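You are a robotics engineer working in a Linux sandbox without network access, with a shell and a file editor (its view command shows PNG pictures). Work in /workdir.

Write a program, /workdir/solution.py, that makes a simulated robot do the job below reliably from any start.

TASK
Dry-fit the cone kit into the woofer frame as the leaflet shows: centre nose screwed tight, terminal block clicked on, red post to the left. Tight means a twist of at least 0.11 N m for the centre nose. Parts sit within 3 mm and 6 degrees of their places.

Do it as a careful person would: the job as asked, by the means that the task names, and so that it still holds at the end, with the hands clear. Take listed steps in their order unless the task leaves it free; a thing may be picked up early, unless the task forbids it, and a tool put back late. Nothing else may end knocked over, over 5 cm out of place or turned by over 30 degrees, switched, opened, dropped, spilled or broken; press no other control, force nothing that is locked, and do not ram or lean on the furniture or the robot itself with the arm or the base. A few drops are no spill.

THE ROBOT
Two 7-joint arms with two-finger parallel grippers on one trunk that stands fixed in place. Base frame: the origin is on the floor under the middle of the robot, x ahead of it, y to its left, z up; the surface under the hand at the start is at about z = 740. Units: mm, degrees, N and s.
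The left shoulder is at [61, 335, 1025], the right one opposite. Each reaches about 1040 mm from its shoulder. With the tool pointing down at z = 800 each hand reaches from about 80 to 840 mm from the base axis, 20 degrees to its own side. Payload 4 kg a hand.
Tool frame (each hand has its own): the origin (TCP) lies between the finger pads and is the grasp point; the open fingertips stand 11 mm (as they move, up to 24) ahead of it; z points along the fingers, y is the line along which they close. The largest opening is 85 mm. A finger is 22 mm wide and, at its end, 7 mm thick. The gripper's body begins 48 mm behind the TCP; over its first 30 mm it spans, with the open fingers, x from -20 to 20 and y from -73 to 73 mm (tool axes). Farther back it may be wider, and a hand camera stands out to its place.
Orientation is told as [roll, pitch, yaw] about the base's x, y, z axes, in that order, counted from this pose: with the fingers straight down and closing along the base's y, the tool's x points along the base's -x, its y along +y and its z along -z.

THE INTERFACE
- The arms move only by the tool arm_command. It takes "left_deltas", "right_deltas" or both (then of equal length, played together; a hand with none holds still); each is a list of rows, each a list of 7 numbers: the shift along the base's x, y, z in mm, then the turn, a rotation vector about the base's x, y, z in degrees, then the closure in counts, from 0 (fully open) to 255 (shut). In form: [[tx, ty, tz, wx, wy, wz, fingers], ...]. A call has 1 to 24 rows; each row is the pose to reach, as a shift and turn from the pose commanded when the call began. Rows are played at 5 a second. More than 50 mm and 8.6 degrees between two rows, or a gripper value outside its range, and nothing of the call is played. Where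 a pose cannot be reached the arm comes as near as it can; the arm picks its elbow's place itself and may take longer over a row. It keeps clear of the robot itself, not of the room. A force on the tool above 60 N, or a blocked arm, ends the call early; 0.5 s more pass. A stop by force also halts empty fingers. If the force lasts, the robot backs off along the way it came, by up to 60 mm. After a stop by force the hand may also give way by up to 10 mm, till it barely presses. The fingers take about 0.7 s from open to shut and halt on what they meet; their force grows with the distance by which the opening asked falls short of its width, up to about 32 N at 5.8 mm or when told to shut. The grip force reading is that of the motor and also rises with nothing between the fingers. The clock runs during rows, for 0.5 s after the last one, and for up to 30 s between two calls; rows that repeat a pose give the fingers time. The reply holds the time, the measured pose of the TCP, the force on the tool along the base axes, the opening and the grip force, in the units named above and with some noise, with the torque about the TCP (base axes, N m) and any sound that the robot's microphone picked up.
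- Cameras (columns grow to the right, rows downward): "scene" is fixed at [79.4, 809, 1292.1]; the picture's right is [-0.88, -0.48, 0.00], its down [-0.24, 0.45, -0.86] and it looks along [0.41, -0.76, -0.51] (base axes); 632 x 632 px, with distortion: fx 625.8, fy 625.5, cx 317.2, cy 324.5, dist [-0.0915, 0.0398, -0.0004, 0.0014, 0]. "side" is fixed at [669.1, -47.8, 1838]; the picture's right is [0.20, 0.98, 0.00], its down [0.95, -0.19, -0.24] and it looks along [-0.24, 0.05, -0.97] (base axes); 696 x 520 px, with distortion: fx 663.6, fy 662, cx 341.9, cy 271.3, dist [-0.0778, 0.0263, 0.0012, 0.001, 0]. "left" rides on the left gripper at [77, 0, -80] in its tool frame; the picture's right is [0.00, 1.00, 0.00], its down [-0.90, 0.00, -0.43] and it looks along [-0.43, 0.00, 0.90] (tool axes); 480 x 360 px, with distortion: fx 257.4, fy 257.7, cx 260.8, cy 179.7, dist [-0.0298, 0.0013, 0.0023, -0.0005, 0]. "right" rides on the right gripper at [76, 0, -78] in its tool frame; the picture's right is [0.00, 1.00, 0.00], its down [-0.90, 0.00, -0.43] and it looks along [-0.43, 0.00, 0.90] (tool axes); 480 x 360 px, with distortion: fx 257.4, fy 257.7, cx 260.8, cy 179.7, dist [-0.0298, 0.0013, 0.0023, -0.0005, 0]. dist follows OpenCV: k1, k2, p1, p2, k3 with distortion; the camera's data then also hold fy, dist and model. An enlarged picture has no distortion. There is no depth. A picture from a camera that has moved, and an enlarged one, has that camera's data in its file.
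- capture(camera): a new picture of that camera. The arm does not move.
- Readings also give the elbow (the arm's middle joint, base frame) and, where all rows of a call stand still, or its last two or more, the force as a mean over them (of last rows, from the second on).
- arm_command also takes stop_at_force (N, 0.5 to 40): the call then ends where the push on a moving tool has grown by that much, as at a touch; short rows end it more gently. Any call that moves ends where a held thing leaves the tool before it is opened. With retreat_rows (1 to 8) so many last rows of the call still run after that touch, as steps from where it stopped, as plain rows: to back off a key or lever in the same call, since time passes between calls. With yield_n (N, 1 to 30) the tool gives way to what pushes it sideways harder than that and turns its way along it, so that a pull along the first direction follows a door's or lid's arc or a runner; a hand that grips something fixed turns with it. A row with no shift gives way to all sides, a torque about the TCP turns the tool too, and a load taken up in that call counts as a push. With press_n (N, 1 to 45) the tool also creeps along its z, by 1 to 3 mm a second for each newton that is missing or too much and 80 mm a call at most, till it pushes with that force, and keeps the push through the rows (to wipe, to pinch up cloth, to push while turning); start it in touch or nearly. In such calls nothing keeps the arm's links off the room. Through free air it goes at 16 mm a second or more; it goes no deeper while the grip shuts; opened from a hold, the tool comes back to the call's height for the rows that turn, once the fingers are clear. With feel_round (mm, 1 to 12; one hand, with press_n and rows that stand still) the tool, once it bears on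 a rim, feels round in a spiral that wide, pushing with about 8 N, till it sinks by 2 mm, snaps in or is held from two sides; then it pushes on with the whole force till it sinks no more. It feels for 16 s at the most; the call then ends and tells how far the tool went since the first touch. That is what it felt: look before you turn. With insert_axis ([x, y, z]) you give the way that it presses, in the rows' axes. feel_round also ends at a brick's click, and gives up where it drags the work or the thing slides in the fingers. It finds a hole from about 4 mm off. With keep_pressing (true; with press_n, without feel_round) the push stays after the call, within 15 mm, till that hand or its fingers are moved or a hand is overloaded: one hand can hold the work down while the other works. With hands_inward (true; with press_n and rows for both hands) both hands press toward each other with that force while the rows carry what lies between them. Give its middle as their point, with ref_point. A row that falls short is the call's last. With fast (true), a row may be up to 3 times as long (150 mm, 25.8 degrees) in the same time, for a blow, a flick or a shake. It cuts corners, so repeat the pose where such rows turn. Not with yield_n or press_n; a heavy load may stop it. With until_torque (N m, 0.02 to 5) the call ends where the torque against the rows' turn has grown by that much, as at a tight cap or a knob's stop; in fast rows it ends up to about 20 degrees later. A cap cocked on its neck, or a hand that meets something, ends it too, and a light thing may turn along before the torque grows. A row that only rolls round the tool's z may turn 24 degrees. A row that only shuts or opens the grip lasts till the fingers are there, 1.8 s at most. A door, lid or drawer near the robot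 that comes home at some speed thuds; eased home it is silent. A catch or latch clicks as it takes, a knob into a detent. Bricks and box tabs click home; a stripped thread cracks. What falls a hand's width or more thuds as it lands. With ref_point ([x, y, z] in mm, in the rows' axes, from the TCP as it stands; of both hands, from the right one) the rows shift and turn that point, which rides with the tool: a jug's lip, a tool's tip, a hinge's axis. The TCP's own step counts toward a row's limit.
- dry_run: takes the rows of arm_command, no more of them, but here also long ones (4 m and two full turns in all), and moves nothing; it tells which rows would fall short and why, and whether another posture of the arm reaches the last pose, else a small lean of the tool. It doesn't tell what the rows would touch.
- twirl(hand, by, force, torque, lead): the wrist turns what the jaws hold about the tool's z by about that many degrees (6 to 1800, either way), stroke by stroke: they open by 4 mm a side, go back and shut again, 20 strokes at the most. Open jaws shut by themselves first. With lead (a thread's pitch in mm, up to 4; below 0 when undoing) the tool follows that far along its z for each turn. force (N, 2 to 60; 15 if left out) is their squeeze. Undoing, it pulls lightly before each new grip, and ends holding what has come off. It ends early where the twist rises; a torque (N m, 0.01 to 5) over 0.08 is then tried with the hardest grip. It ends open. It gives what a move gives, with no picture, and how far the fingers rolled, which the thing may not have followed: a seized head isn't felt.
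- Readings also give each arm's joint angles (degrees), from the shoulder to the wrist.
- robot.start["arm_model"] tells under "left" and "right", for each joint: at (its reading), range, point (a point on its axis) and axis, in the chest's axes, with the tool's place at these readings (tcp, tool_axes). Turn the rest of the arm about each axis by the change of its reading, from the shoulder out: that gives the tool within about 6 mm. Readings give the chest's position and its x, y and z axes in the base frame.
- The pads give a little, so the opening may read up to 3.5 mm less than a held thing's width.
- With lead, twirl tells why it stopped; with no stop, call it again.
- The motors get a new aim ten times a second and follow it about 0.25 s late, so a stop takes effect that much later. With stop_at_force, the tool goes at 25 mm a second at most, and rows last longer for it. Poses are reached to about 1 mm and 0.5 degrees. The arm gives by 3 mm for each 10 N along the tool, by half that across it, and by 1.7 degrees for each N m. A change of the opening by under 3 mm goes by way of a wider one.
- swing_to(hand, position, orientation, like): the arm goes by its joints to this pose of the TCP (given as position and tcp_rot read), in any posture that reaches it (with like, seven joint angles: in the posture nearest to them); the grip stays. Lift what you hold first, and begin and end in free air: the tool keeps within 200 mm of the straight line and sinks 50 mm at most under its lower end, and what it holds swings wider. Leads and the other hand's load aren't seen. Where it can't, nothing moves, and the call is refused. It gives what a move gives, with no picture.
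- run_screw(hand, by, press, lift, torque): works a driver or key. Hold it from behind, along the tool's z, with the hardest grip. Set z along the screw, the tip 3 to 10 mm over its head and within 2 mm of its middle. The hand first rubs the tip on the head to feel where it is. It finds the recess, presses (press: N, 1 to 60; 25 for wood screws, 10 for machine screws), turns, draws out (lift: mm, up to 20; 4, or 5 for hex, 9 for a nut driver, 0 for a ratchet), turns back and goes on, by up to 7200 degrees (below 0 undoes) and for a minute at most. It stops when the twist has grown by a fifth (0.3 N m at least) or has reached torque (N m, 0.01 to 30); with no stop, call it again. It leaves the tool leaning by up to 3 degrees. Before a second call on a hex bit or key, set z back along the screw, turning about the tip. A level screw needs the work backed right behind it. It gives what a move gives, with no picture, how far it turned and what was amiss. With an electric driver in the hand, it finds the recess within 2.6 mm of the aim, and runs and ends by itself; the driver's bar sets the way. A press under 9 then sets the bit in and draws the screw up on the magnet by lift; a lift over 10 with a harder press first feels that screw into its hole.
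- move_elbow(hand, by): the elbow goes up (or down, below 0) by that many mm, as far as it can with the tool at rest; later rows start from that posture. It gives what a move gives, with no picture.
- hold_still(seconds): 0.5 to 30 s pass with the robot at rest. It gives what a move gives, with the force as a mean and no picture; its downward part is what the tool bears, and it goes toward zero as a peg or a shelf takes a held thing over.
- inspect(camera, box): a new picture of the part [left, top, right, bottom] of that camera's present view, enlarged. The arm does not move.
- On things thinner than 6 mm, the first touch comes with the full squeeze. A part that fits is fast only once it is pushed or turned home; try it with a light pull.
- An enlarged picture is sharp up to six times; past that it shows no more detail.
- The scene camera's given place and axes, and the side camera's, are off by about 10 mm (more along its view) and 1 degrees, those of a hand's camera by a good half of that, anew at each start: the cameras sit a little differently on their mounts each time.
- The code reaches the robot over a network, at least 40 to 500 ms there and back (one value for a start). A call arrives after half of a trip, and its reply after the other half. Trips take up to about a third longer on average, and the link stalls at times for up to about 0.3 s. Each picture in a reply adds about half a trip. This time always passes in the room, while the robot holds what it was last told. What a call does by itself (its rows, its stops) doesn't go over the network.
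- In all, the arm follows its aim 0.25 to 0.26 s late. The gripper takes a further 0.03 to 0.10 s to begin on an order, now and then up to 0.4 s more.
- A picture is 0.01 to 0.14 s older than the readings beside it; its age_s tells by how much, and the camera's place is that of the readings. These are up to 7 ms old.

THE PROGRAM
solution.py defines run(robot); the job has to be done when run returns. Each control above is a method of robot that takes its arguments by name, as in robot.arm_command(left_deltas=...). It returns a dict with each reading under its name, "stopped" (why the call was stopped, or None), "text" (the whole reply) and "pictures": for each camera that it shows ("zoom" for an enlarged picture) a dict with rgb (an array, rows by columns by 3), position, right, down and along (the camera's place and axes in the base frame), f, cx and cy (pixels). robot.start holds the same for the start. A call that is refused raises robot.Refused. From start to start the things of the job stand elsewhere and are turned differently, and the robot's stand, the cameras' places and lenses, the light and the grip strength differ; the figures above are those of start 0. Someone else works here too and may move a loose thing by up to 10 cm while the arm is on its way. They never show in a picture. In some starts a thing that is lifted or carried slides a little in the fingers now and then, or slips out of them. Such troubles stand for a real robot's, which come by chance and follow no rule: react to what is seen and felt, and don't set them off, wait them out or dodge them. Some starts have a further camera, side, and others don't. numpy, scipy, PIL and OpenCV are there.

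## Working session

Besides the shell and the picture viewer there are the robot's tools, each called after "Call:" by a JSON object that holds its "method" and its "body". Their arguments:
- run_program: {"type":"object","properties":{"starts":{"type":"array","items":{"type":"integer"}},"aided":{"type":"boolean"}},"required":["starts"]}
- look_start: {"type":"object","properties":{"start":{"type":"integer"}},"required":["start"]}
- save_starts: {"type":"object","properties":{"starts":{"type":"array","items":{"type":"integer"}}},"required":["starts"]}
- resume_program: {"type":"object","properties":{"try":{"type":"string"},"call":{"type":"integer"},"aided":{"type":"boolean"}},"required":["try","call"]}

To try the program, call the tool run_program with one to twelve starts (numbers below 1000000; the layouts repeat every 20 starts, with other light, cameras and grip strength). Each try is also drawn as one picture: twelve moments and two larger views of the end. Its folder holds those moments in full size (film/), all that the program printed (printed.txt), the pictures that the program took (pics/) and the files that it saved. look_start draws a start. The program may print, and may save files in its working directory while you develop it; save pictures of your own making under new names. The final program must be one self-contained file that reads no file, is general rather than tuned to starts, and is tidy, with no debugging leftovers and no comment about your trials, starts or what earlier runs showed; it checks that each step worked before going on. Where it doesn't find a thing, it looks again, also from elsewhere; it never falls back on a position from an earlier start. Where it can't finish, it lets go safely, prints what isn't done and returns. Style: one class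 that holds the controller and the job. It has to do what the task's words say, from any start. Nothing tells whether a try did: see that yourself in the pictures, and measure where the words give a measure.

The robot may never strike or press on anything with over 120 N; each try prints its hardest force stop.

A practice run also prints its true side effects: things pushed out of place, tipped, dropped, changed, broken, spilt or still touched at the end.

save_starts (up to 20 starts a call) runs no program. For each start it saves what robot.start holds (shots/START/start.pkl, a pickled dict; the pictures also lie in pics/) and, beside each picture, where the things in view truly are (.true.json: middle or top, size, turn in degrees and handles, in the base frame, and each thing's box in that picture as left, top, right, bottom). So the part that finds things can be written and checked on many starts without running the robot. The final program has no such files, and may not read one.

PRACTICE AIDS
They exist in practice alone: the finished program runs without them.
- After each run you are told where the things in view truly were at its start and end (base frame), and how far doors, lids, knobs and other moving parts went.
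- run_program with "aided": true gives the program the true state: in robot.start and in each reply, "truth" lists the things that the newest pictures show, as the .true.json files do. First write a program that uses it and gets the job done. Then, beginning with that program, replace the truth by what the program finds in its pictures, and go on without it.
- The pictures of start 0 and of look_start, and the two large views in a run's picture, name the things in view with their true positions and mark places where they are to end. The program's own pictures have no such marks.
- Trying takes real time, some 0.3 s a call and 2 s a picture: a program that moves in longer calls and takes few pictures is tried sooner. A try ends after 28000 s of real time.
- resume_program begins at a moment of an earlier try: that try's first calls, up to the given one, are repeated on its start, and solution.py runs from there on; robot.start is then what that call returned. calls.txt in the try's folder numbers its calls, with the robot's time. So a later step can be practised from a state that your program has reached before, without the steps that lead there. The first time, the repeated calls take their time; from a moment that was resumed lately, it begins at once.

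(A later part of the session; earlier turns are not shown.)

Call:
{"method": "run_program", "body": {"starts": [40,41,42,43,44,45,46,47]}}

```text
start 40: the program ran to its end; ended at 859 s after 379 calls; force stops 0; side effects: none; picture: runs/022_start40/film.png
truly, at the start (base frame, mm): voice coil middle [595.0, -3.0, 769.0], turned 69.0 degrees; spider ring middle [417.0, 442.0, 746.0], turned -2.0 degrees; woofer cone middle [387.0, 259.0, 755.0], turned -1.0 degrees; treble cone middle [548.0, -85.0, 750.0], turned 114.0 degrees; gasket arc middle [414.0, -143.0, 745.0], turned -142.0 degrees; gasket arc middle [470.0, -402.0, 745.0], turned 118.0 degrees; gasket arc middle [543.0, -230.0, 745.0], turned 81.0 degrees; gasket arc middle [359.0, -275.0, 745.0], turned 64.0 degrees; centre nose middle [660.0, -270.0, 760.0], turned 178.0 degrees; terminal block middle [642.0, -324.0, 750.0], turned -57.0 degrees; woofer frame middle [466.0, 60.0, 782.0], turned -90.0 degrees; leaflet middle [799.0, 97.0, 873.0], turned -95.0 degrees
truly, at the end (base frame, mm): voice coil middle [480.0, 61.0, 781.0], turned 67.0 degrees; spider ring middle [479.0, 59.0, 782.0], turned -3.0 degrees; woofer cone middle [480.0, 60.0, 803.0], turned -1.0 degrees; treble cone middle [479.0, 60.0, 814.0], turned 114.0 degrees; gasket arc middle [483.0, 122.0, 820.0], turned -1.0 degrees; gasket arc middle [418.0, 64.0, 820.0], turned 88.0 degrees; gasket arc middle [543.0, 60.0, 820.0], turned -91.0 degrees; gasket arc middle [477.0, -2.0, 820.0], turned 177.0 degrees; centre nose middle [480.0, 60.0, 833.0], turned -177.0 degrees; terminal block middle [384.0, 63.0, 822.0], turned -92.0 degrees; bezel ring middle [360.0, 620.0, 755.0], turned -90.0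 degrees; round grille middle [460.0, 620.0, 744.0], turned -90.0 degrees; torn driver middle [560.0, 620.0, 754.0], turned -90.0 degrees; driver middle [440.0, 720.0, 754.0], turned -90.0 degrees; woofer frame middle [466.0, 61.0, 782.0], turned -91.0 degrees
.1   -8.2 1257.7] 69 [259.8, -108.5, 1321.7] [-0.   0.9  1.  -0.1 -0.1  0.2] None
   down 704.5 [ 0.5  0.2  1.6 -0.2  0.2 -0.3] [69.3, 64.6, 31.8, 99.2, 32.3, 46.3, -136.9] 31.9 stopped in row 11 (right hand): the force on the tool change
   UNFLIP right 707.8 [71.2, 48.0, 35.0, 100.7, 33.9, 56.9, -126.6]
   UNFLIPPED 723.4 [-15.8, 15.1, -48.6, 85.6, 11.4, 84.3, 147.1] None
   => MOVED 723.4 [] [-372.  147.]
   search terminal block [ 500. -186.  762.] [(array([ 504., -195.]), -57, 1, 0.73)] #58
terminal block right t 737.1 at [ 503. -195.  791.  -57.    0.    0.] grip [ 0.  0. 26.  0.  0.  0.] room 93 look q0.90 [0.6 0.7] #59
   squeeze 3.0 31.7 9.3   set down [ 505. -220.  740.] 120.0 [array([ 0.,  0., 26.,  0.,  0.,  0.]), array([19.,  0., 22.,  0., 55.,  0.]), array([-10.,   0.,  33.,   0., -22.,   0.])] 741.6
   down 764.8 [ 0.  -0.3 -0.2  0.2  0.1  0. ] [22.8, 42.5, 13.6, 104.3, -15.8, 35.0, -59.4] 31.7 stopped in row 8 (right hand): the force on the tool changed
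   squeeze 3.0 31.7 9.5   ELBOW right 776.3 [ 120.5   59.8 1160.5] 105 [241.5, -28.1, 1258.4] [ 0.7 -0.5  0.3 -0.1 -0.1 -0.2] None
   down 784.8 [ 0.4  0.4  0.6  0.2  0.3 -0.1] [-18.1, 52.6, -30.7, 92.9, 6.0, 49.0, -68.0] 31.7 stopped in row 11 (right hand): the force on the tool change
   UNFLIP right 787.9 [-20.4, 41.1, -34.8, 87.4, 1.8, 65.4, -69.7]
   UNFLIPPED 802.4 [-16.6, 15.1, -49.5, 85.8, 11.6, 84.1, 147.2] None
   => MOVED 802.4 [] [-443.  147.]
   search terminal block [ 510. -228.  774.] [(array([ 505., -222.]), 120, 0, 1.0)] #60
terminal block right t 816.5 at [ 505. -222.  796.  -60.    0.    0.] grip [   0.    0.   28. -180.    0.    0.] room 117 look q0.97 [0.5 0.4] #61
   squeeze 3.0 32.4 9.9   squeeze 7.5 32.0 30.7   hand 32.0 q0.95 [-1.5  0.5] -0.1 [] #62
   frame q0.96 [-0.3 -0.5] -0.2 yaw -181 #63
   probe [0. 0.] [-0.1, 0.5, 0.0, 72.0] 32.0 
   press 71.0 snap
   OFF right 848.1 [ 0.   0.3 -4.2  0.1  0.1 -0.3] [55.4, 42.3, 23.7, 62.9, -15.8, 77.6, -125.0]
   check termin q0.62 [0.  0.1] -0.3 True frame q0.88 [-0.1  0.2] -1.0 #64
   => (True, True) 848.1 [] [-443.  147.]
   check gasket q0.83 [ 0.3 -2.3] -0.8 True frame q0.94 [-0.   0.1] -1.1 #65
   check gasket q0.95 [ 0.3 -1.5] -1.4 True frame q0.94 [-0.   0.1] -1.1 #65
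   check gasket q0.81 [1.4 0.7] 0.6 True frame q0.94 [-0.   0.1] -1.1 #65
   check gasket q0.99 [ 0.1 -2.1] 0.1 True frame q0.94 [-0.   0.1] -1.1 #65
   check termin q0.64 [-0.   0.1] -0.2 True frame q0.94 [-0.   0.1] -1.1 #65
The woofer is dry-fitted.

start 41: the program ran to its end; ended at 674 s after 290 calls; force stops 0; side effects: none; picture: runs/022_start41/film.png
truly, at the start (base frame, mm): voice coil middle [317.0, 32.0, 769.0], turned -172.0 degrees; spider ring middle [316.0, 366.0, 746.0], turned -149.0 degrees; woofer cone middle [546.0, 275.0, 755.0], turned -111.0 degrees; treble cone middle [577.0, -84.0, 750.0], turned -76.0 degrees; gasket arc middle [436.0, -374.0, 745.0], turned 78.0 degrees; gasket arc middle [365.0, -259.0, 745.0], turned -159.0 degrees; gasket arc middle [544.0, -337.0, 745.0], turned -86.0 degrees; gasket arc middle [484.0, -95.0, 745.0], turned -129.0 degrees; centre nose middle [684.0, -200.0, 760.0], turned -164.0 degrees; terminal block middle [712.0, -281.0, 750.0], turned -27.0 degrees; woofer frame middle [466.0, 60.0, 782.0], turned -90.0 degrees; leaflet middle [761.0, 116.0, 873.0], turned -92.0 degrees
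truly, at the end (base frame, mm): voice coil middle [480.0, 60.0, 781.0], turned -172.0 degrees; spider ring middle [480.0, 60.0, 782.0], turned -149.0 degrees; woofer cone middle [479.0, 59.0, 803.0], turned -111.0 degrees; treble cone middle [479.0, 59.0, 814.0], turned -75.0 degrees; gasket arc middle [418.0, 58.0, 820.0], turned 91.0 degrees; gasket arc middle [478.0, -3.0, 820.0], turned 179.0 degrees; gasket arc middle [542.0, 59.0, 820.0], turned -90.0 degrees; gasket arc middle [479.0, 122.0, 820.0], turned -1.0 degrees; centre nose middle [480.0, 60.0, 833.0], turned 177.0 degrees; terminal block middle [384.0, 60.0, 822.0], turned -91.0 degrees; bezel ring middle [360.0, 620.0, 755.0], turned -90.0 degrees; round grille middle [460.0, 620.0, 744.0], turned -90.0 degrees; torn driver middle [560.0, 620.0, 754.0], turned -90.0 degrees; driver middle [440.0, 720.0, 754.0], turned -90.0 degrees; woofer frame middle [466.0, 60.0, 782.0], turned -90.0 degrees
] -0.0 True frame q0.89 [-0.5 -0.2] -0.1 #41
   => (True, True) 496.1 [] [-419.  141.]
gasket arc right t 506.9 at [ 551. -338.  786. -266.    0.    0.] grip [ 0.  0. 29. 90.  0.  0.] room 113 look q0.97 [-0.3  0.6] #42
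   squeeze 3.0 13.2 22.3   squeeze 7.5 13.2 45.1   hand 13.2 q1.00 [0.5 0.1] 0.0 [] #43
   frame q0.77 [ 0.2 -0.1] 0.0 yaw -270 #44
   probe [0. 0.] [0.2, -0.4, 0.1, 75.4] 13.2 
   lip [0.5, -0.4, 0.1, 75.8] [-0.6, 0.8, -0.4] True
   check gasket q0.85 [ 1.3 -0.1] 0.3 True frame q0.86 [0.1 0.1] -0.1 #45
   => (True, True) 535.5 [] [-419.  141.]
gasket arc right t 547.3 at [ 367. -268.  786. -159.   -0.   -0.] grip [  0.   0.  29. -90.   0.   0.] room 127 look q0.88 [1.  0.9] #46
   squeeze 3.0 13.3 22.5   squeeze 7.5 13.3 44.7   hand 13.3 q0.87 [-1.5  1.5] -0.0 [] #47
   frame q0.73 [ 0. -0.] -0.0 yaw -180 #48
   probe [0. 0.] [-0.4, -0.8, 0.1, 75.3] 13.3 
   lip [0.6, -1.4, 0.1, 76.6] [0.7, 1.1, 0.1] True
   check gasket q0.90 [ 0.9 -0.8] -0.3 True frame q0.89 [0.1 0.1] -0.2 #49
   => (True, True) 578.7 [] [-419.  141.]
gasket arc right t 587.3 at [ 490. -102.  786. -128.    0.    0.] grip [  0.   0.  29. -90.   0.   0.] room 30 look q1.00 [0.5 0.2] #50
   squeeze 3.0 13.4 16.6   squeeze 7.5 13.4 44.4   hand 13.4 q0.94 [1.5 0.3] -1.6 [] #51
   frame q0.72 [ 0.3 -0.3] -0.3 yaw 0 #52
   probe [0. 0.] [-1.1, 0.4, 0.0, 74.8] 13.4 
   lip [0.6, 1.9, 0.1, 75.0] [1.2, -1.1, -0.2] True
   ELBOW right 616.5 [ 348.6 -150.  1266.9] 26 [317.2, -125.1, 1289.6] [-0.7  0.1 -0.3  0.1  0.  -0. ] None
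   check gasket q0.78 [-0.1  0.8] -0.5 True frame q0.94 [-0.6 -0. ] -0.3 #53
   => (True, True) 620.4 [] [-419.  141.]
terminal block right t 630.6 at [ 712. -282.  795. -117.    0.   -0.] grip [   0.    0.   28. -180.    0.    0.] room 98 look q0.98 [-0.2 -0.3] #54
   squeeze 3.0 31.8 17.5   squeeze 7.5 31.8 42.7   hand 31.8 q0.94 [0.2 1.1] -0.4 [] #55
   frame q0.97 [-0.1 -0.5] -0.2 yaw -180 #56
   probe [0. 0.] [-0.0, -0.3, -0.1, 72.0] 31.8 
   press 71.0 snap
   check termin q0.64 [0.1 0.1] -0.1 True frame q0.93 [0.2 0.5] -0.4 #57
   => (True, True) 662.0 [] [-419.  141.]
   check gasket q0.70 [0.3 1.8] 0.8 True frame q0.92 [ 0. -0.] -0.4 #58
   check gasket q0.80 [0.9 0.4] 0.4 True frame q0.92 [ 0. -0.] -0.4 #58
   check gasket q0.84 [ 0.4 -0.8] -0.5 True frame q0.92 [ 0. -0.] -0.4 #58
   check gasket q0.95 [0.5 0.7] -0.5 True frame q0.92 [ 0. -0.] -0.4 #58
   check termin q0.64 [0.1 0.1] -0.1 True frame q0.92 [ 0. -0.] -0.4 #58
The woofer is dry-fitted.

start 42: the program ran to its end; ended at 970 s after 482 calls; force stops 0; side effects: none; picture: runs/022_start42/film.png
truly, at the start (base frame, mm): voice coil middle [402.0, 173.0, 769.0], turned 53.0 degrees; spider ring middle [420.0, 269.0, 746.0], turned -99.0 degrees; woofer cone middle [613.0, 302.0, 755.0], turned -43.0 degrees; treble cone middle [549.0, -131.0, 750.0], turned -160.0 degrees; gasket arc middle [418.0, -334.0, 745.0], turned 95.0 degrees; gasket arc middle [672.0, -322.0, 745.0], turned -169.0 degrees; gasket arc middle [415.0, 19.0, 745.0], turned 83.0 degrees; gasket arc middle [465.0, -185.0, 745.0], turned -76.0 degrees; centre nose middle [731.0, -136.0, 760.0], turned -140.0 degrees; terminal block middle [677.0, -113.0, 750.0], turned 132.0 degrees; woofer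 frame middle [566.0, 60.0, 782.0], turned -90.0 degrees
truly, at the end (base frame, mm): voice coil middle [580.0, 60.0, 781.0], turned 52.0 degrees; spider ring middle [581.0, 60.0, 782.0], turned -98.0 degrees; woofer cone middle [579.0, 60.0, 803.0], turned -43.0 degrees; treble cone middle [580.0, 60.0, 814.0], turned -160.0 degrees; gasket arc middle [518.0, 61.0, 820.0], turned 90.0 degrees; gasket arc middle [580.0, -2.0, 820.0], turned -180.0 degrees; gasket arc middle [580.0, 123.0, 820.0], turned 0.0 degrees; gasket arc middle [642.0, 61.0, 820.0], turned -90.0 degrees; centre nose middle [580.0, 60.0, 833.0], turned -133.0 degrees; terminal block middle [484.0, 60.0, 822.0], turned -90.0 degrees; bezel ring middle [460.0, 620.0, 755.0], turned -90.0 degrees; round grille middle [560.0, 620.0, 744.0], turned -90.0 degrees; torn driver middle [660.0, 620.0, 754.0], turned -90.0 degrees; driver middle [540.0, 720.0, 754.0], turned -90.0 degrees
, True) 825.7 [] [-420.  139.]
gasket arc right t 834.5 at [407.   4. 786. -85.   0.   0.] grip [ -2.  15.  29. 102.   0.   0.] room 21 look q0.97 [-0.5  1.9] #90
   squeeze 3.0 12.7 8.1   squeeze 7.5 12.7 20.8   hand 12.7 q0.98 [-0.8 -1.1] 0.7 [] #91
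   frame q0.82 [-0.  -0.6] 0.0 yaw -168 #92
   probe [0. 0.] [0.0, 0.3, -0.0, 75.3] 12.7 
   lip [1.0, 0.1, -0.1, 75.4] [0.0, -0.1, 0.9] True
   check gasket q0.95 [0.5 0.4] 0.5 True frame q0.96 [-0.2  0.7] -0.0 #93
   => (True, True) 861.5 [] [-420.  139.]
   OFF left 876.4 [-27.2 224.4  58.4  -0.3   1.7  -1.2] [175.4, -71.5, 90.6, 97.9, 73.1, 85.3, -4.4]
gasket arc left t 876.4 at [447.  27. 844.  92.   0.  -0.] grip [ -2. -15.  29.  78.   0.   0.] room 140 look q0.00 [0. 0.] #94
   => MISSED 878.3 [] [-420.  139.]
   ELBOW left 879.6 [ 440.6  352.  1196.4] 186 [411.7, 345.9, 1252.7] [-1.1  0.4 -0.6 -0.2  1.3 -0.9] None
   ELBOW left 884.5 [ 318.   532.4 1291.5] 144 [186.3, 379.8, 1425.7] [-1.   1.  -0.8 -0.   1.2 -1.1] None
   search gasket arc [ 472. -183.  740.] [(array([ 472., -183.]), 14, 0, 1.0)] #95
gasket arc right t 898.2 at [ 472. -183.  786.  -76.   -0.   -0.] grip [  0.   0.  29. -90.   0.   0.] room 113 look q0.96 [0.5 0.5] #96
   squeeze 3.0 13.3 8.2   squeeze 7.5 13.3 22.6   hand 13.3 q1.00 [0.1 0.3] 0.1 [] #97
   frame q0.80 [-0.1 -0.3] -0.1 yaw -90 #98
   probe [0. 0.] [0.2, 0.5, 0.2, 75.1] 13.3 
   lip [1.0, 1.2, 0.3, 75.0] [-0.6, -0.5, -0.5] True
   check gasket q0.88 [0.4 0.6] -0.4 True frame q0.84 [0.3 0.2] -0.1 #99
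   => (True, True) 923.3 [] [-420.  139.]
terminal block right t 931.3 at [ 676. -112.  796. -138.   -0.    0.] grip [ 0.  0. 28.  0.  0.  0.] room 36 look q0.98 [-0.3 -0.4] #100
   squeeze 3.0 32.1 6.1   squeeze 7.5 32.1 19.8   hand 32.1 q0.93 [1.2 1. ] -0.8 [] #101
   frame q1.00 [-0.2  0.3] 0.1 yaw 0 #102
   probe [0. 0.] [0.2, -0.0, 0.2, 72.4] 32.1 
   press 71.2 snap
   OFF right 960.8 [-1.1  0.3 -3.8  0.2 -0.1 -0.2] [39.5, 50.9, 11.2, 43.7, -8.7, 86.2, 58.5]
   check termin q0.73 [-0.3 -0.2] -0.0 True frame q0.91 [ 0.1 -0.2] -0.0 #103
   => (True, True) 960.8 [] [-420.  139.]
   check gasket q0.91 [1.1 0.2] 0.6 True frame q0.89 [ 0.5 -0.1] 0.1 #104
   check gasket q0.76 [0.7 0.2] 0.8 True frame q0.89 [ 0.5 -0.1] 0.1 #104
   check gasket q1.00 [0.5 0.5] 0.4 True frame q0.89 [ 0.5 -0.1] 0.1 #104
   check gasket q0.88 [0.3 0.4] -0.4 True frame q0.89 [ 0.5 -0.1] 0.1 #104
   check termin q0.72 [-0.4 -0.2] -0.3 True frame q0.89 [ 0.5 -0.1] 0.1 #104
The woofer is dry-fitted.

start 43: the program ran to its end; ended at 660 s after 302 calls; force stops 0; side effects: none; picture: runs/022_start43/film.png
truly, at the start (base frame, mm): voice coil middle [343.0, 94.0, 769.0], turned -148.0 degrees; spider ring middle [571.0, 370.0, 746.0], turned -31.0 degrees; woofer cone middle [487.0, 207.0, 755.0], turned -17.0 degrees; treble cone middle [528.0, -120.0, 750.0], turned -11.0 degrees; gasket arc middle [414.0, -196.0, 745.0], turned 140.0 degrees; gasket arc middle [378.0, -293.0, 745.0], turned 178.0 degrees; gasket arc middle [667.0, -111.0, 745.0], turned -122.0 degrees; gasket arc middle [622.0, -339.0, 745.0], turned -56.0 degrees; centre nose middle [595.0, -238.0, 760.0], turned -89.0 degrees; terminal block middle [780.0, -258.0, 750.0], turned -82.0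 degrees; woofer frame middle [516.0, 10.0, 782.0], turned -90.0 degrees; leaflet middle [848.0, 35.0, 873.0], turned -86.0 degrees
truly, at the end (base frame, mm): voice coil middle [529.0, 10.0, 781.0], turned -150.0 degrees; spider ring middle [529.0, 10.0, 782.0], turned -30.0 degrees; woofer cone middle [528.0, 10.0, 803.0], turned -17.0 degrees; treble cone middle [529.0, 9.0, 814.0], turned -9.0 degrees; gasket arc middle [467.0, 9.0, 820.0], turned 90.0 degrees; gasket arc middle [529.0, -53.0, 820.0], turned 180.0 degrees; gasket arc middle [530.0, 72.0, 820.0], turned 0.0 degrees; gasket arc middle [592.0, 9.0, 820.0], turned -90.0 degrees; centre nose middle [530.0, 10.0, 833.0], turned -115.0 degrees; terminal block middle [434.0, 10.0, 822.0], turned -91.0 degrees; bezel ring middle [410.0, 570.0, 755.0], turned -90.0 degrees; round grille middle [510.0, 570.0, 744.0], turned -90.0 degrees; torn driver middle [610.0, 570.0, 754.0], turned -90.0 degrees; driver middle [490.0, 670.0, 754.0], turned -90.0 degrees
 True frame q0.70 [0.3 0.4] 0.0 #41
   => (True, True) 498.9 [] [-379.  148.]
gasket arc right t 507.3 at [ 406. -202.  786.  -40.    0.   -0.] grip [ 0.  0. 29. 90.  0.  0.] room 108 look q0.98 [2.4 0.7] #42
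   squeeze 3.0 13.2 14.8   squeeze 7.5 13.2 31.4   hand 13.2 q0.98 [ 0.5 -0.3] -0.4 [] #43
   frame q0.75 [1.  0.3] 0.3 yaw -89 #44
   probe [0. 0.] [-0.1, 0.1, -0.2, 75.5] 13.2 
   lip [1.3, -0.3, -0.2, 76.5] [1.0, 0.1, -0.2] True
   check gasket q0.90 [0.3 0.9] 0.9 True frame q0.67 [-1.6 -0.5] -0.4 #45
   => (True, True) 533.7 [] [-379.  148.]
gasket arc right t 543.9 at [ 628. -333.  786.  -55.    0.    0.] grip [  0.   0.  29. -90.   0.   0.] room 116 look q1.00 [1.3 0.1] #46
   squeeze 3.0 13.0 14.5   squeeze 7.5 13.0 30.7   hand 13.0 q1.00 [-0.  1.] -0.5 [] #47
   frame q0.67 [ 0.4 -0.1] -0.0 yaw -90 #48
   probe [0. 0.] [-0.4, -0.2, -0.2, 75.0] 13.0 
   lip [2.0, 0.1, -0.1, 76.3] [-0.5, -0.3, -1.0] False
   check gasket q0.91 [2.  0.8] 0.0 True frame q0.70 [-0.3  0.2] -0.4 #49
   => (True, True) 571.1 [] [-415.  148.]
gasket arc right t 579.6 at [ 673. -115.  786. -122.    0.   -0.] grip [  0.   0.  29. -90.   0.   0.] room 55 look q0.99 [ 0.8 -0.7] #50
   squeeze 3.0 13.4 13.2   squeeze 7.5 13.4 31.5   hand 13.4 q0.96 [-0.1  2.4] 0.5 [] #51
   frame q0.72 [0.3 0.6] -0.2 yaw -1 #52
   probe [0. 0.] [-0.5, 0.2, 0.2, 75.2] 13.4 
   lip [2.1, -0.3, 0.2, 75.7] [0.9, -0.6, 0.7] True
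   check gasket q0.75 [ 1.7 -0. ] 0.5 True frame q0.73 [-0.8 -0.4] -0.9 #53
   => (True, True) 606.8 [] [-415.  148.]
   ELBOW right 609.0 [ 357.6 -233.6 1307.6] 24 [328.8, -205.5, 1321.4] [ 0.9 -0.3  0.7 -0.1  0.1 -0.1] None
terminal block right t 620.5 at [ 778. -257.  796. -172.    1.   -0.] grip [   0.    0.   28. -180.    0.    0.] room 30 look q0.99 [ 0.7 -1.3] #54
   squeeze 3.0 31.8 12.7   squeeze 7.5 31.8 26.4   hand 31.8 q0.77 [1.7 0.1] 0.3 [] #55
   frame q0.91 [ 0.1 -0.7] 0.4 yaw -181 #56
   probe [0. 0.] [0.2, 0.2, -0.1, 79.4] 31.8 
   press 73.7 snap
   check termin q0.63 [ 0.7 -0.1] 0.4 True frame q0.72 [-0.3  0.7] -0.6 #57
   => (True, True) 648.9 [] [-415.  148.]
   check gasket q0.99 [0.2 1. ] 0.4 True frame q0.72 [-0.2 -0.2] -0.5 #58
   check gasket q0.77 [0.6 0.4] 0.4 True frame q0.72 [-0.2 -0.2] -0.5 #58
   check gasket q0.90 [1.7 1.3] 0.6 True frame q0.72 [-0.2 -0.2] -0.5 #58
   check gasket q0.94 [ 1.9 -0.5] 0.1 True frame q0.72 [-0.2 -0.2] -0.5 #58
   check termin q0.62 [0.8 0.1] 0.2 True frame q0.72 [-0.2 -0.2] -0.5 #58
The woofer is dry-fitted.

start 44: the program ran to its end; ended at 899 s after 391 calls; force stops 0; side effects: none; picture: runs/022_start44/film.png
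truly, at the start (base frame, mm): voice coil middle [379.0, 235.0, 769.0], turned 60.0 degrees; spider ring middle [277.0, 303.0, 746.0], turned -95.0 degrees; woofer cone middle [515.0, 346.0, 755.0], turned -94.0 degrees; treble cone middle [562.0, 4.0, 750.0], turned -35.0 degrees; gasket arc middle [300.0, -147.0, 745.0], turned 76.0 degrees; gasket arc middle [381.0, -444.0, 745.0], turned -157.0 degrees; gasket arc middle [406.0, -340.0, 745.0], turned 86.0 degrees; gasket arc middle [394.0, -197.0, 745.0], turned -35.0 degrees; centre nose middle [544.0, -210.0, 760.0], turned -97.0 degrees; terminal block middle [591.0, -265.0, 750.0], turned -97.0 degrees; woofer frame middle [416.0, 10.0, 782.0], turned -90.0 degrees; leaflet middle [730.0, -62.0, 873.0], turned -89.0 degrees
truly, at the end (base frame, mm): voice coil middle [430.0, 10.0, 781.0], turned 59.0 degrees; spider ring middle [429.0, 11.0, 782.0], turned -95.0 degrees; woofer cone middle [429.0, 10.0, 803.0], turned -92.0 degrees; treble cone middle [430.0, 9.0, 814.0], turned -36.0 degrees; gasket arc middle [492.0, 11.0, 820.0], turned -90.0 degrees; gasket arc middle [428.0, -52.0, 820.0], turned 179.0 degrees; gasket arc middle [367.0, 11.0, 820.0], turned 90.0 degrees; gasket arc middle [430.0, 73.0, 820.0], turned 0.0 degrees; centre nose middle [429.0, 10.0, 833.0], turned 69.0 degrees; terminal block middle [333.0, 11.0, 822.0], turned -91.0 degrees; round grille middle [410.0, 570.0, 744.0], turned -90.0 degrees; bezel ring middle [310.0, 570.0, 755.0], turned -90.0 degrees; torn driver middle [510.0, 570.0, 754.0], turned -90.0 degrees
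76.1] [-0.1, 0.9, 0.7] True
   check gasket q0.97 [ 0.6 -0.4] -0.2 True frame q0.89 [0.  0.4] -0.5 #52
   => (True, True) 730.0 [] [-412.  150.]
gasket arc right t 740.7 at [ 398. -339.  786. -274.    0.    0.] grip [  0.   0.  29. -90.   0.   0.] room 95 look q0.99 [-0.2  0.4] #53
   squeeze 3.0 13.4 12.6   squeeze 7.5 13.4 33.4   hand 13.4 q0.98 [0.1 0.1] -0.3 [] #54
   frame q0.62 [-0.1 -0.4] -0.1 yaw -271 #55
   probe [0. 0.] [-0.6, 0.1, -0.0, 75.2] 13.4 
   lip [0.9, -0.6, -0.0, 77.1] [-0.4, -0.2, 0.9] False
   check gasket q0.62 [ 0.9 -0.5] -0.1 True frame q0.92 [0.  0.5] -0.6 #56
   => (True, True) 769.2 [] [-412.  150.]
gasket arc right t 778.4 at [ 400. -190.  786. -215.   -0.   -0.] grip [ 0.  0. 29. 90.  0.  0.] room 66 look q0.95 [-1.1  0.3] #57
   squeeze 3.0 13.5 13.1   squeeze 7.5 13.5 33.5   hand 13.5 q0.98 [ 0.8 -0.1] 1.0 [] #58
   frame q0.76 [ 0.1 -1. ] -0.0 yaw -181 #59
   probe [0. 0.] [0.7, -0.1, 0.0, 74.9] 13.5 
   lip [1.4, -0.2, 0.0, 76.1] [-0.6, -0.5, -0.5] True
   check gasket q1.00 [ 0.5 -0.3] -0.0 True frame q0.79 [0.4 1.4] -0.4 #60
   => (True, True) 808.1 [] [-412.  150.]
gasket arc right t 816.7 at [ 292. -145.  786. -104.   -0.    0.] grip [ 0.  0. 29. 90.  0.  0.] room 52 look q0.95 [1.2 0.1] #61
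   squeeze 3.0 13.3 12.5   squeeze 7.5 13.3 33.2   hand 13.3 q0.96 [-1.  -1.1] -0.3 [] #62
   frame q0.63 [-0.4 -0.8] 0.0 yaw -271 #63
   probe [0. 0.] [0.5, -0.2, 0.1, 78.4] 13.3 
   probe [-1.   0.5] [-0.6, 1.2, 0.1, 75.2] 13.3 
   lip [0.3, 2.0, 0.1, 76.0] [-0.2, 0.0, 0.1] True
   check gasket q0.89 [0.8 2.8] 1.6 True frame q0.76 [0.1 0.2] -0.6 #64
   => (True, True) 849.4 [] [-412.  150.]
terminal block right t 859.4 at [ 592. -264.  796. -187.    0.   -0.] grip [   0.    0.   28. -180.    0.    0.] room 23 look q0.98 [-1.  -0.4] #65
   squeeze 3.0 31.9 11.2   squeeze 7.5 31.9 35.8   hand 31.9 q0.89 [0.5 1. ] -0.6 [] #66
   frame q0.95 [ 0.1 -1.2] -0.3 yaw -181 #67
   probe [0. 0.] [0.1, -0.2, 0.1, 72.2] 31.9 
   press 71.3 snap
   check termin q0.61 [-0.4 -0. ] 0.0 True frame q0.79 [0. 1.] -0.9 #68
   => (True, True) 888.3 [] [-412.  150.]
   check gasket q0.88 [ 0.3 -0.4] 0.1 True frame q0.78 [0.2 0. ] -0.8 #69
   check gasket q0.70 [ 1.  -0.6] -0.1 True frame q0.78 [0.2 0. ] -0.8 #69
   check gasket q0.98 [1.4 0.2] 0.2 True frame q0.78 [0.2 0. ] -0.8 #69
   check gasket q0.86 [0.8 2.7] 1.6 True frame q0.78 [0.2 0. ] -0.8 #69
   check termin q0.61 [-0.4  0.1] 0.0 True frame q0.78 [0.2 0. ] -0.8 #69
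The woofer is dry-fitted.

start 45: the program ran to its end; ended at 836 s after 365 calls; force stops 0; side effects: none; picture: runs/022_start45/film.png
truly, at the start (base frame, mm): voice coil middle [411.0, 412.0, 769.0], turned 47.0 degrees; spider ring middle [296.0, 250.0, 746.0], turned 11.0 degrees; woofer cone middle [454.0, 220.0, 755.0], turned 166.0 degrees; treble cone middle [501.0, -118.0, 750.0], turned -17.0 degrees; gasket arc middle [423.0, -190.0, 745.0], turned 100.0 degrees; gasket arc middle [318.0, -203.0, 745.0], turned -138.0 degrees; gasket arc middle [260.0, -3.0, 745.0], turned -117.0 degrees; gasket arc middle [630.0, -233.0, 745.0], turned 180.0 degrees; centre nose middle [365.0, -313.0, 760.0], turned -88.0 degrees; terminal block middle [511.0, -328.0, 750.0], turned 96.0 degrees; woofer frame middle [416.0, 10.0, 782.0], turned -90.0 degrees; leaflet middle [758.0, 24.0, 873.0], turned -91.0 degrees
truly, at the end (base frame, mm): voice coil middle [432.0, 11.0, 781.0], turned 53.0 degrees; spider ring middle [433.0, 11.0, 782.0], turned 10.0 degrees; woofer cone middle [431.0, 9.0, 803.0], turned 162.0 degrees; treble cone middle [433.0, 10.0, 814.0], turned -19.0 degrees; gasket arc middle [370.0, 10.0, 820.0], turned 90.0 degrees; gasket arc middle [495.0, 8.0, 820.0], turned -92.0 degrees; gasket arc middle [436.0, 73.0, 820.0], turned -2.0 degrees; gasket arc middle [432.0, -52.0, 820.0], turned 180.0 degrees; centre nose middle [432.0, 10.0, 833.0], turned -107.0 degrees; terminal block middle [336.0, 13.0, 821.0], turned -91.0 degrees; round grille middle [410.0, 570.0, 744.0], turned -90.0 degrees; bezel ring middle [310.0, 570.0, 755.0], turned -90.0 degrees; torn driver middle [510.0, 570.0, 754.0], turned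 -90.0 degrees
6   hand 12.8 q0.96 [-3.6  0.6] 2.0 [] #51
   frame q0.73 [0.4 0. ] -0.2 yaw -13 #52
   probe [0. 0.] [-0.1, -0.4, -0.2, 80.2] 12.8 
   probe [0.5 1. ] [0.5, 0.9, -0.2, 77.0] 12.8 
   probe [-1.8  0.2] [-1.6, 0.3, -0.2, 77.0] 12.8 
   probe [ 1.2 -1.2] [-0.2, -0.3, 0.0, 79.5] 12.8 
   probe [ 1.8 -1. ] [1.8, -0.8, -0.3, 79.6] 12.8 
   probe [-0.5 -2.2] [0.7, -1.5, 0.1, 79.9] 12.8 
   probe [-0.5  2.2] [-0.3, 1.1, -0.2, 77.1] 12.8 
   probe [-1.5 -2. ] [-0.7, -2.9, -0.1, 77.0] 12.8 
   probe [2.  1.5] [1.8, 1.5, -0.2, 80.4] 12.8 
   probe [-2.2 -1.2] [-2.1, -1.4, -0.2, 76.9] 12.8 
   probe [-1.2  2.5] [-1.0, 2.4, -0.2, 79.3] 12.8 
   probe [-2.8  1. ] [-2.8, 0.8, 0.2, 78.5] 12.8 
   set down [300. 203. 740.] 90.0 [array([  -1.,  -11.,   29., -100.,    0.,    0.])] 703.2
   ELBOW right 708.7 [ 338.9 -203.7 1315. ] 31 [296.1, -173.2, 1337.7] [ 0.1 -0.4  0.2  0.3 -0.1  0.2] None
   down 719.8 [ 0.5 -0.1  2.2  0.2 -0.1  0.4] [55.1, 55.4, -18.8, 74.0, 19.4, 53.3, 92.2] 12.8 stopped in row 8 (right hand): the force on the tool changed
   => MOVED 727.5 [] [-362.  142.]
   search gasket arc [311. 202. 771.] [(array([299., 205.]), 90, 0, 1.0)] #54
gasket arc left t 745.4 at [299. 205. 786.   0.   0.   0.] grip [  0.   0.  29. -90.   0.   0.] room 100 look q1.00 [0.1 0.3] #55
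   squeeze 3.0 13.1 14.6   squeeze 7.5 13.1 30.4   hand 13.1 q0.98 [0.8 1.8] 0.1 [] #56
   frame q0.93 [-0.3 -0. ] -0.1 yaw -1 #57
   probe [0. 0.] [-0.5, -0.3, 0.2, 75.4] 13.1 
   lip [0.5, -0.5, 0.1, 76.4] [-1.9, -0.5, -0.7] False
   check gasket q0.99 [ 1.  -1.4] -1.1 True frame q0.65 [-0.3  0.2] -0.8 #58
   => (True, True) 776.1 [] [-362.  142.]
terminal block right t 790.7 at [ 511. -329.  795. -174.   -0.    0.] grip [ 0.  0. 28.  0.  0.  0.] room 164 look q0.99 [-0.  -0.5] #59
   squeeze 3.0 31.7 8.8   squeeze 7.5 31.7 31.7   hand 31.7 q0.96 [-2.7 -0.4] -0.2 [] #60
   frame q0.87 [-1.1  0.5] -0.1 yaw -1 #61
   probe [0. 0.] [0.6, 0.4, -0.1, 71.5] 31.7 snap
   press 71.4 snap
   check termin q0.71 [-1.5 -0.1] 0.2 True frame q0.70 [ 1.2 -1. ] -1.5 #62
   => (True, True) 826.0 [] [-362.  142.]
   check gasket q0.93 [0.5 1.1] 1.7 True frame q0.70 [ 0.3 -0. ] -1.5 #63
   check gasket q0.76 [-0.3 -0.3] -0.4 True frame q0.70 [ 0.3 -0. ] -1.5 #63
   check gasket q0.78 [2.1 2.2] 1.6 True frame q0.70 [ 0.3 -0. ] -1.5 #63
   check gasket q0.93 [ 1.  -0.5] -0.9 True frame q0.70 [ 0.3 -0. ] -1.5 #63
   check termin q0.71 [-1.5  0.1] 0.2 True frame q0.70 [ 0.3 -0. ] -1.5 #63
The woofer is dry-fitted.

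start 46: the program ran to its end; ended at 779 s after 316 calls; force stops 0; side effects: none; picture: runs/022_start46/film.png
truly, at the start (base frame, mm): voice coil middle [361.0, 161.0, 769.0], turned -124.0 degrees; spider ring middle [267.0, 259.0, 746.0], turned 145.0 degrees; woofer cone middle [479.0, 318.0, 755.0], turned -149.0 degrees; treble cone middle [496.0, -221.0, 750.0], turned -135.0 degrees; gasket arc middle [309.0, -172.0, 745.0], turned 67.0 degrees; gasket arc middle [236.0, -103.0, 745.0], turned -86.0 degrees; gasket arc middle [444.0, -120.0, 745.0], turned -26.0 degrees; gasket arc middle [329.0, -295.0, 745.0], turned -111.0 degrees; centre nose middle [563.0, -269.0, 760.0], turned 155.0 degrees; terminal block middle [614.0, -260.0, 750.0], turned 38.0 degrees; woofer frame middle [416.0, 10.0, 782.0], turned -90.0 degrees; leaflet middle [759.0, 39.0, 873.0], turned -86.0 degrees
truly, at the end (base frame, mm): voice coil middle [430.0, 11.0, 781.0], turned -125.0 degrees; spider ring middle [430.0, 11.0, 782.0], turned 144.0 degrees; woofer cone middle [431.0, 10.0, 803.0], turned -150.0 degrees; treble cone middle [429.0, 11.0, 814.0], turned -135.0 degrees; gasket arc middle [367.0, 12.0, 820.0], turned 89.0 degrees; gasket arc middle [430.0, 73.0, 820.0], turned -1.0 degrees; gasket arc middle [430.0, -52.0, 820.0], turned -180.0 degrees; gasket arc middle [492.0, 8.0, 820.0], turned -91.0 degrees; centre nose middle [429.0, 10.0, 833.0], turned 152.0 degrees; terminal block middle [333.0, 12.0, 822.0], turned -91.0 degrees; round grille middle [410.0, 570.0, 744.0], turned -90.0 degrees; bezel ring middle [310.0, 570.0, 755.0], turned -90.0 degrees; torn driver middle [510.0, 570.0, 754.0], turned -90.0 degrees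; driver middle [390.0, 670.0, 754.0], turned -90.0 degrees
 (True, True) 582.2 [] [-452.  150.]
gasket arc right t 592.1 at [ 301. -169.  786. -113.   -0.   -0.] grip [ 0.  0. 29. 90.  0.  0.] room 43 look q0.97 [1.5 0.5] #44
   squeeze 3.0 13.3 12.8   squeeze 7.5 13.3 26.0   hand 13.3 q1.00 [-0.4  0.1] 0.6 [] #45
   frame q0.75 [-0.1  0.3] 0.1 yaw -90 #46
   probe [0. 0.] [0.3, -0.5, 0.1, 78.7] 13.3 
   probe [-0.5  1. ] [-0.5, 0.5, 0.1, 75.2] 13.3 
   lip [-0.0, -0.6, 0.1, 76.1] [-0.2, -0.1, 0.3] True
   check gasket q0.94 [ 0.4 -0.5] -0.1 True frame q0.90 [0.2 0. ] -0.1 #47
   => (True, True) 626.0 [] [-452.  150.]
gasket arc right t 635.6 at [ 243. -103.  786.  -86.   -0.   -0.] grip [  0.   0.  29. -90.   0.   0.] room 76 look q1.00 [1.7 0.6] #48
   squeeze 3.0 13.3 12.2   squeeze 7.5 13.3 26.1   hand 13.3 q1.00 [-1.   1.4] 0.4 [] #49
   frame q0.59 [ 0.3 -0.2] -0.5 yaw 0 #50
   probe [0. 0.] [0.3, 0.0, 0.2, 75.0] 13.3 
   lip [1.8, -0.2, 0.2, 75.1] [1.0, -1.3, -0.3] True
   check gasket q0.78 [ 0.7 -0.7] -0.4 True frame q0.83 [-0.7  0.7] -0.3 #51
   => (True, True) 667.0 [] [-452.  150.]
   ELBOW right 670.4 [ 322.6 -262.6 1346.2] 33 [272.3, -220.9, 1370.6] [ 0.9  0.7 -0.   0.   0.1  0. ] None
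gasket arc right t 684.8 at [ 470. -131.  786. -230.   -0.    0.] grip [ -6. -28.  29.  66.   0.   0.] room 37 look q1.00 [0.  0.6] #52
   squeeze 3.0 12.9 12.9   squeeze 7.5 12.3 28.3   hand 12.3 q1.00 [0.9 0.2] 2.2 [] #53
   frame q0.69 [0.5 0.2] 0.7 yaw -24 #54
   probe [0. 0.] [-0.6, 0.6, 0.1, 75.3] 12.3 
   lip [1.6, 1.2, 0.1, 76.2] [-0.7, 0.5, -0.3] False
   check gasket q0.92 [1.2 1.9] 0.9 True frame q0.95 [-0.3 -0.8] -0.1 #55
   => (True, True) 722.2 [] [-452.  150.]
terminal block right t 731.5 at [ 615. -260.  796.  -52.    0.    0.] grip [   0.    0.   28. -180.    0.    0.] room 63 look q0.97 [ 1.  -0.1] #56
   squeeze 3.0 32.0 9.3   squeeze 7.5 32.0 27.2   hand 32.0 q0.89 [1.6 0.7] -0.5 [] #57
   frame q1.00 [-0.  -0.2] -0.0 yaw -180 #58
   probe [0. 0.] [-0.1, 0.5, -0.3, 76.5] 32.0 
   press 71.3 snap
   check termin q0.62 [0.2 0.3] -0.2 True frame q0.85 [-0.5  0.5] -0.4 #59
   => (True, True) 766.1 [] [-452.  150.]
   check gasket q0.86 [ 1.5 -1.6] -0.4 True frame q0.86 [0.2 0.1] -0.5 #60
   check gasket q0.85 [ 0.4 -1.4] -0.9 True frame q0.86 [0.2 0.1] -0.5 #60
   check gasket q0.97 [ 0.8 -0.7] -0.4 True frame q0.86 [0.2 0.1] -0.5 #60
   check gasket q0.99 [0.7 1.7] 0.7 True frame q0.86 [0.2 0.1] -0.5 #60
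   check termin q0.62 [0.2 0.3] -0.2 True frame q0.86 [0.2 0.1] -0.5 #60
The woofer is dry-fitted.

start 47: the program ran to its end; ended at 716 s after 322 calls; force stops 0; side effects: none; picture: runs/022_start47/film.png
truly, at the start (base frame, mm): voice coil middle [536.0, 89.0, 769.0], turned 59.0 degrees; spider ring middle [399.0, 273.0, 746.0], turned -167.0 degrees; woofer cone middle [561.0, 291.0, 755.0], turned 56.0 degrees; treble cone middle [457.0, -219.0, 750.0], turned -96.0 degrees; gasket arc middle [317.0, -14.0, 745.0], turned -62.0 degrees; gasket arc middle [389.0, -449.0, 745.0], turned -96.0 degrees; gasket arc middle [661.0, -311.0, 745.0], turned -38.0 degrees; gasket arc middle [312.0, -137.0, 745.0], turned -119.0 degrees; centre nose middle [636.0, -179.0, 760.0], turned -34.0 degrees; terminal block middle [443.0, -367.0, 750.0], turned -144.0 degrees; woofer frame middle [467.0, -40.0, 782.0], turned -90.0 degrees
truly, at the end (base frame, mm): voice coil middle [481.0, -41.0, 781.0], turned 60.0 degrees; spider ring middle [482.0, -41.0, 782.0], turned -166.0 degrees; woofer cone middle [480.0, -40.0, 803.0], turned 56.0 degrees; treble cone middle [480.0, -41.0, 814.0], turned -94.0 degrees; gasket arc middle [542.0, -42.0, 820.0], turned -91.0 degrees; gasket arc middle [481.0, -103.0, 820.0], turned -180.0 degrees; gasket arc middle [478.0, 22.0, 820.0], turned 1.0 degrees; gasket arc middle [419.0, -41.0, 820.0], turned 90.0 degrees; centre nose middle [480.0, -40.0, 833.0], turned -28.0 degrees; terminal block middle [384.0, -40.0, 822.0], turned -91.0 degrees; bezel ring middle [360.0, 520.0, 755.0], turned -90.0 degrees; round grille middle [460.0, 520.0, 744.0], turned -90.0 degrees; torn driver middle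 [560.0, 520.0, 754.0], turned -90.0 degrees; driver middle [440.0, 620.0, 754.0], turned -90.0 degrees
.7 -0.4] -0.1 #41
   => (True, True) 526.9 [] [-414.  152.]
gasket arc right t 537.6 at [ 667. -304.  786. -218.   -0.   -0.] grip [ 0.  0. 29. 90.  0.  0.] room 94 look q0.91 [-1.7 -0.7] #42
   squeeze 3.0 13.1 14.4   squeeze 7.5 13.1 30.7   hand 13.1 q0.95 [0.  0.9] 0.6 [] #43
   frame q0.77 [-0.5 -0.6] 0.0 yaw -180 #44
   probe [0. 0.] [0.4, -0.5, -0.1, 78.8] 13.1 
   probe [-0.8  0.8] [-0.9, 1.6, -0.1, 75.7] 13.1 
   lip [0.4, 2.7, -0.1, 76.5] [0.3, -0.7, 0.7] True
   check gasket q0.98 [-0.3  2.2] 1.2 True frame q0.73 [0.7 1.2] 0.2 #45
   => (True, True) 572.6 [] [-414.  152.]
gasket arc right t 583.6 at [ 397. -450.  786.  -96.    0.   -0.] grip [  0.   0.  29. -90.   0.   0.] room 59 look q1.00 [ 0.5 -2. ] #46
   squeeze 3.0 12.9 14.6   squeeze 7.5 12.7 30.4   hand 12.7 q0.91 [1.5 1.9] -1.4 [] #47
   frame q0.73 [-0.6 -0.8] -0.0 yaw -180 #48
   probe [0. 0.] [0.8, -0.0, -0.0, 75.4] 13.1 
   lip [1.2, -0.4, -0.0, 75.9] [-0.7, 1.8, 0.2] True
   check gasket q0.99 [0.4 0.6] 0.5 True frame q0.86 [0.1 0.2] -0.2 #49
   => (True, True) 617.1 [] [-446.  152.]
gasket arc right t 629.5 at [ 319. -142.  786. -119.    0.    0.] grip [  0.   0.  29. -90.   0.   0.] room 24 look q0.98 [ 0.2 -1. ] #50
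   squeeze 3.0 12.7 13.4   squeeze 7.5 13.4 30.2   hand 13.4 q0.96 [1.  0.7] -2.1 [] #51
   frame q0.56 [0.1 0.4] 0.1 yaw -270 #52
   probe [0. 0.] [-0.6, -0.1, 0.2, 75.5] 13.4 
   lip [0.4, 0.5, 0.2, 77.4] [0.4, 0.5, -0.6] True
   check gasket q0.53 [0.3 0.8] -0.3 True frame q0.83 [ 0.1 -0.2] -0.2 #53
   => (True, True) 660.5 [] [-446.  152.]
terminal block right t 670.5 at [ 443. -367.  796. -235.    0.   -0.] grip [   0.    0.   28. -180.    0.    0.] room 195 look q0.92 [-0.7 -0.4] #54
   squeeze 3.0 31.8 11.3   squeeze 7.5 31.8 32.5   hand 31.8 q0.87 [-0.9  1.3] -0.2 [] #55
   frame q0.96 [-0.6 -0.7] -0.2 yaw -180 #56
   probe [0. 0.] [0.4, -0.7, -0.1, 76.0] 31.8 
   press 70.4 snap
   check termin q0.63 [-0.6  0.2] 0.1 True frame q0.82 [0.9 0.6] -0.3 #57
   => (True, True) 699.0 [] [-446.  152.]
   check gasket q0.65 [-0.  -0.5] -0.3 True frame q0.73 [-0.3 -0.1] -0.4 #58
   check gasket q0.83 [1.2 3.3] 1.1 True frame q0.73 [-0.3 -0.1] -0.4 #58
   check gasket q0.89 [0.3 0.6] 0.7 True frame q0.73 [-0.3 -0.1] -0.4 #58
   check gasket q0.59 [0.3 0.9] 0.1 True frame q0.73 [-0.3 -0.1] -0.4 #58
   check termin q0.63 [-0.7  0.1] 0.2 True frame q0.73 [-0.3 -0.1] -0.4 #58
   check gasket q0.99 [-0.5  2.2] 1.1 True frame q0.62 [0.6 0.9] 0.2 #59
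The woofer is dry-fitted.
```

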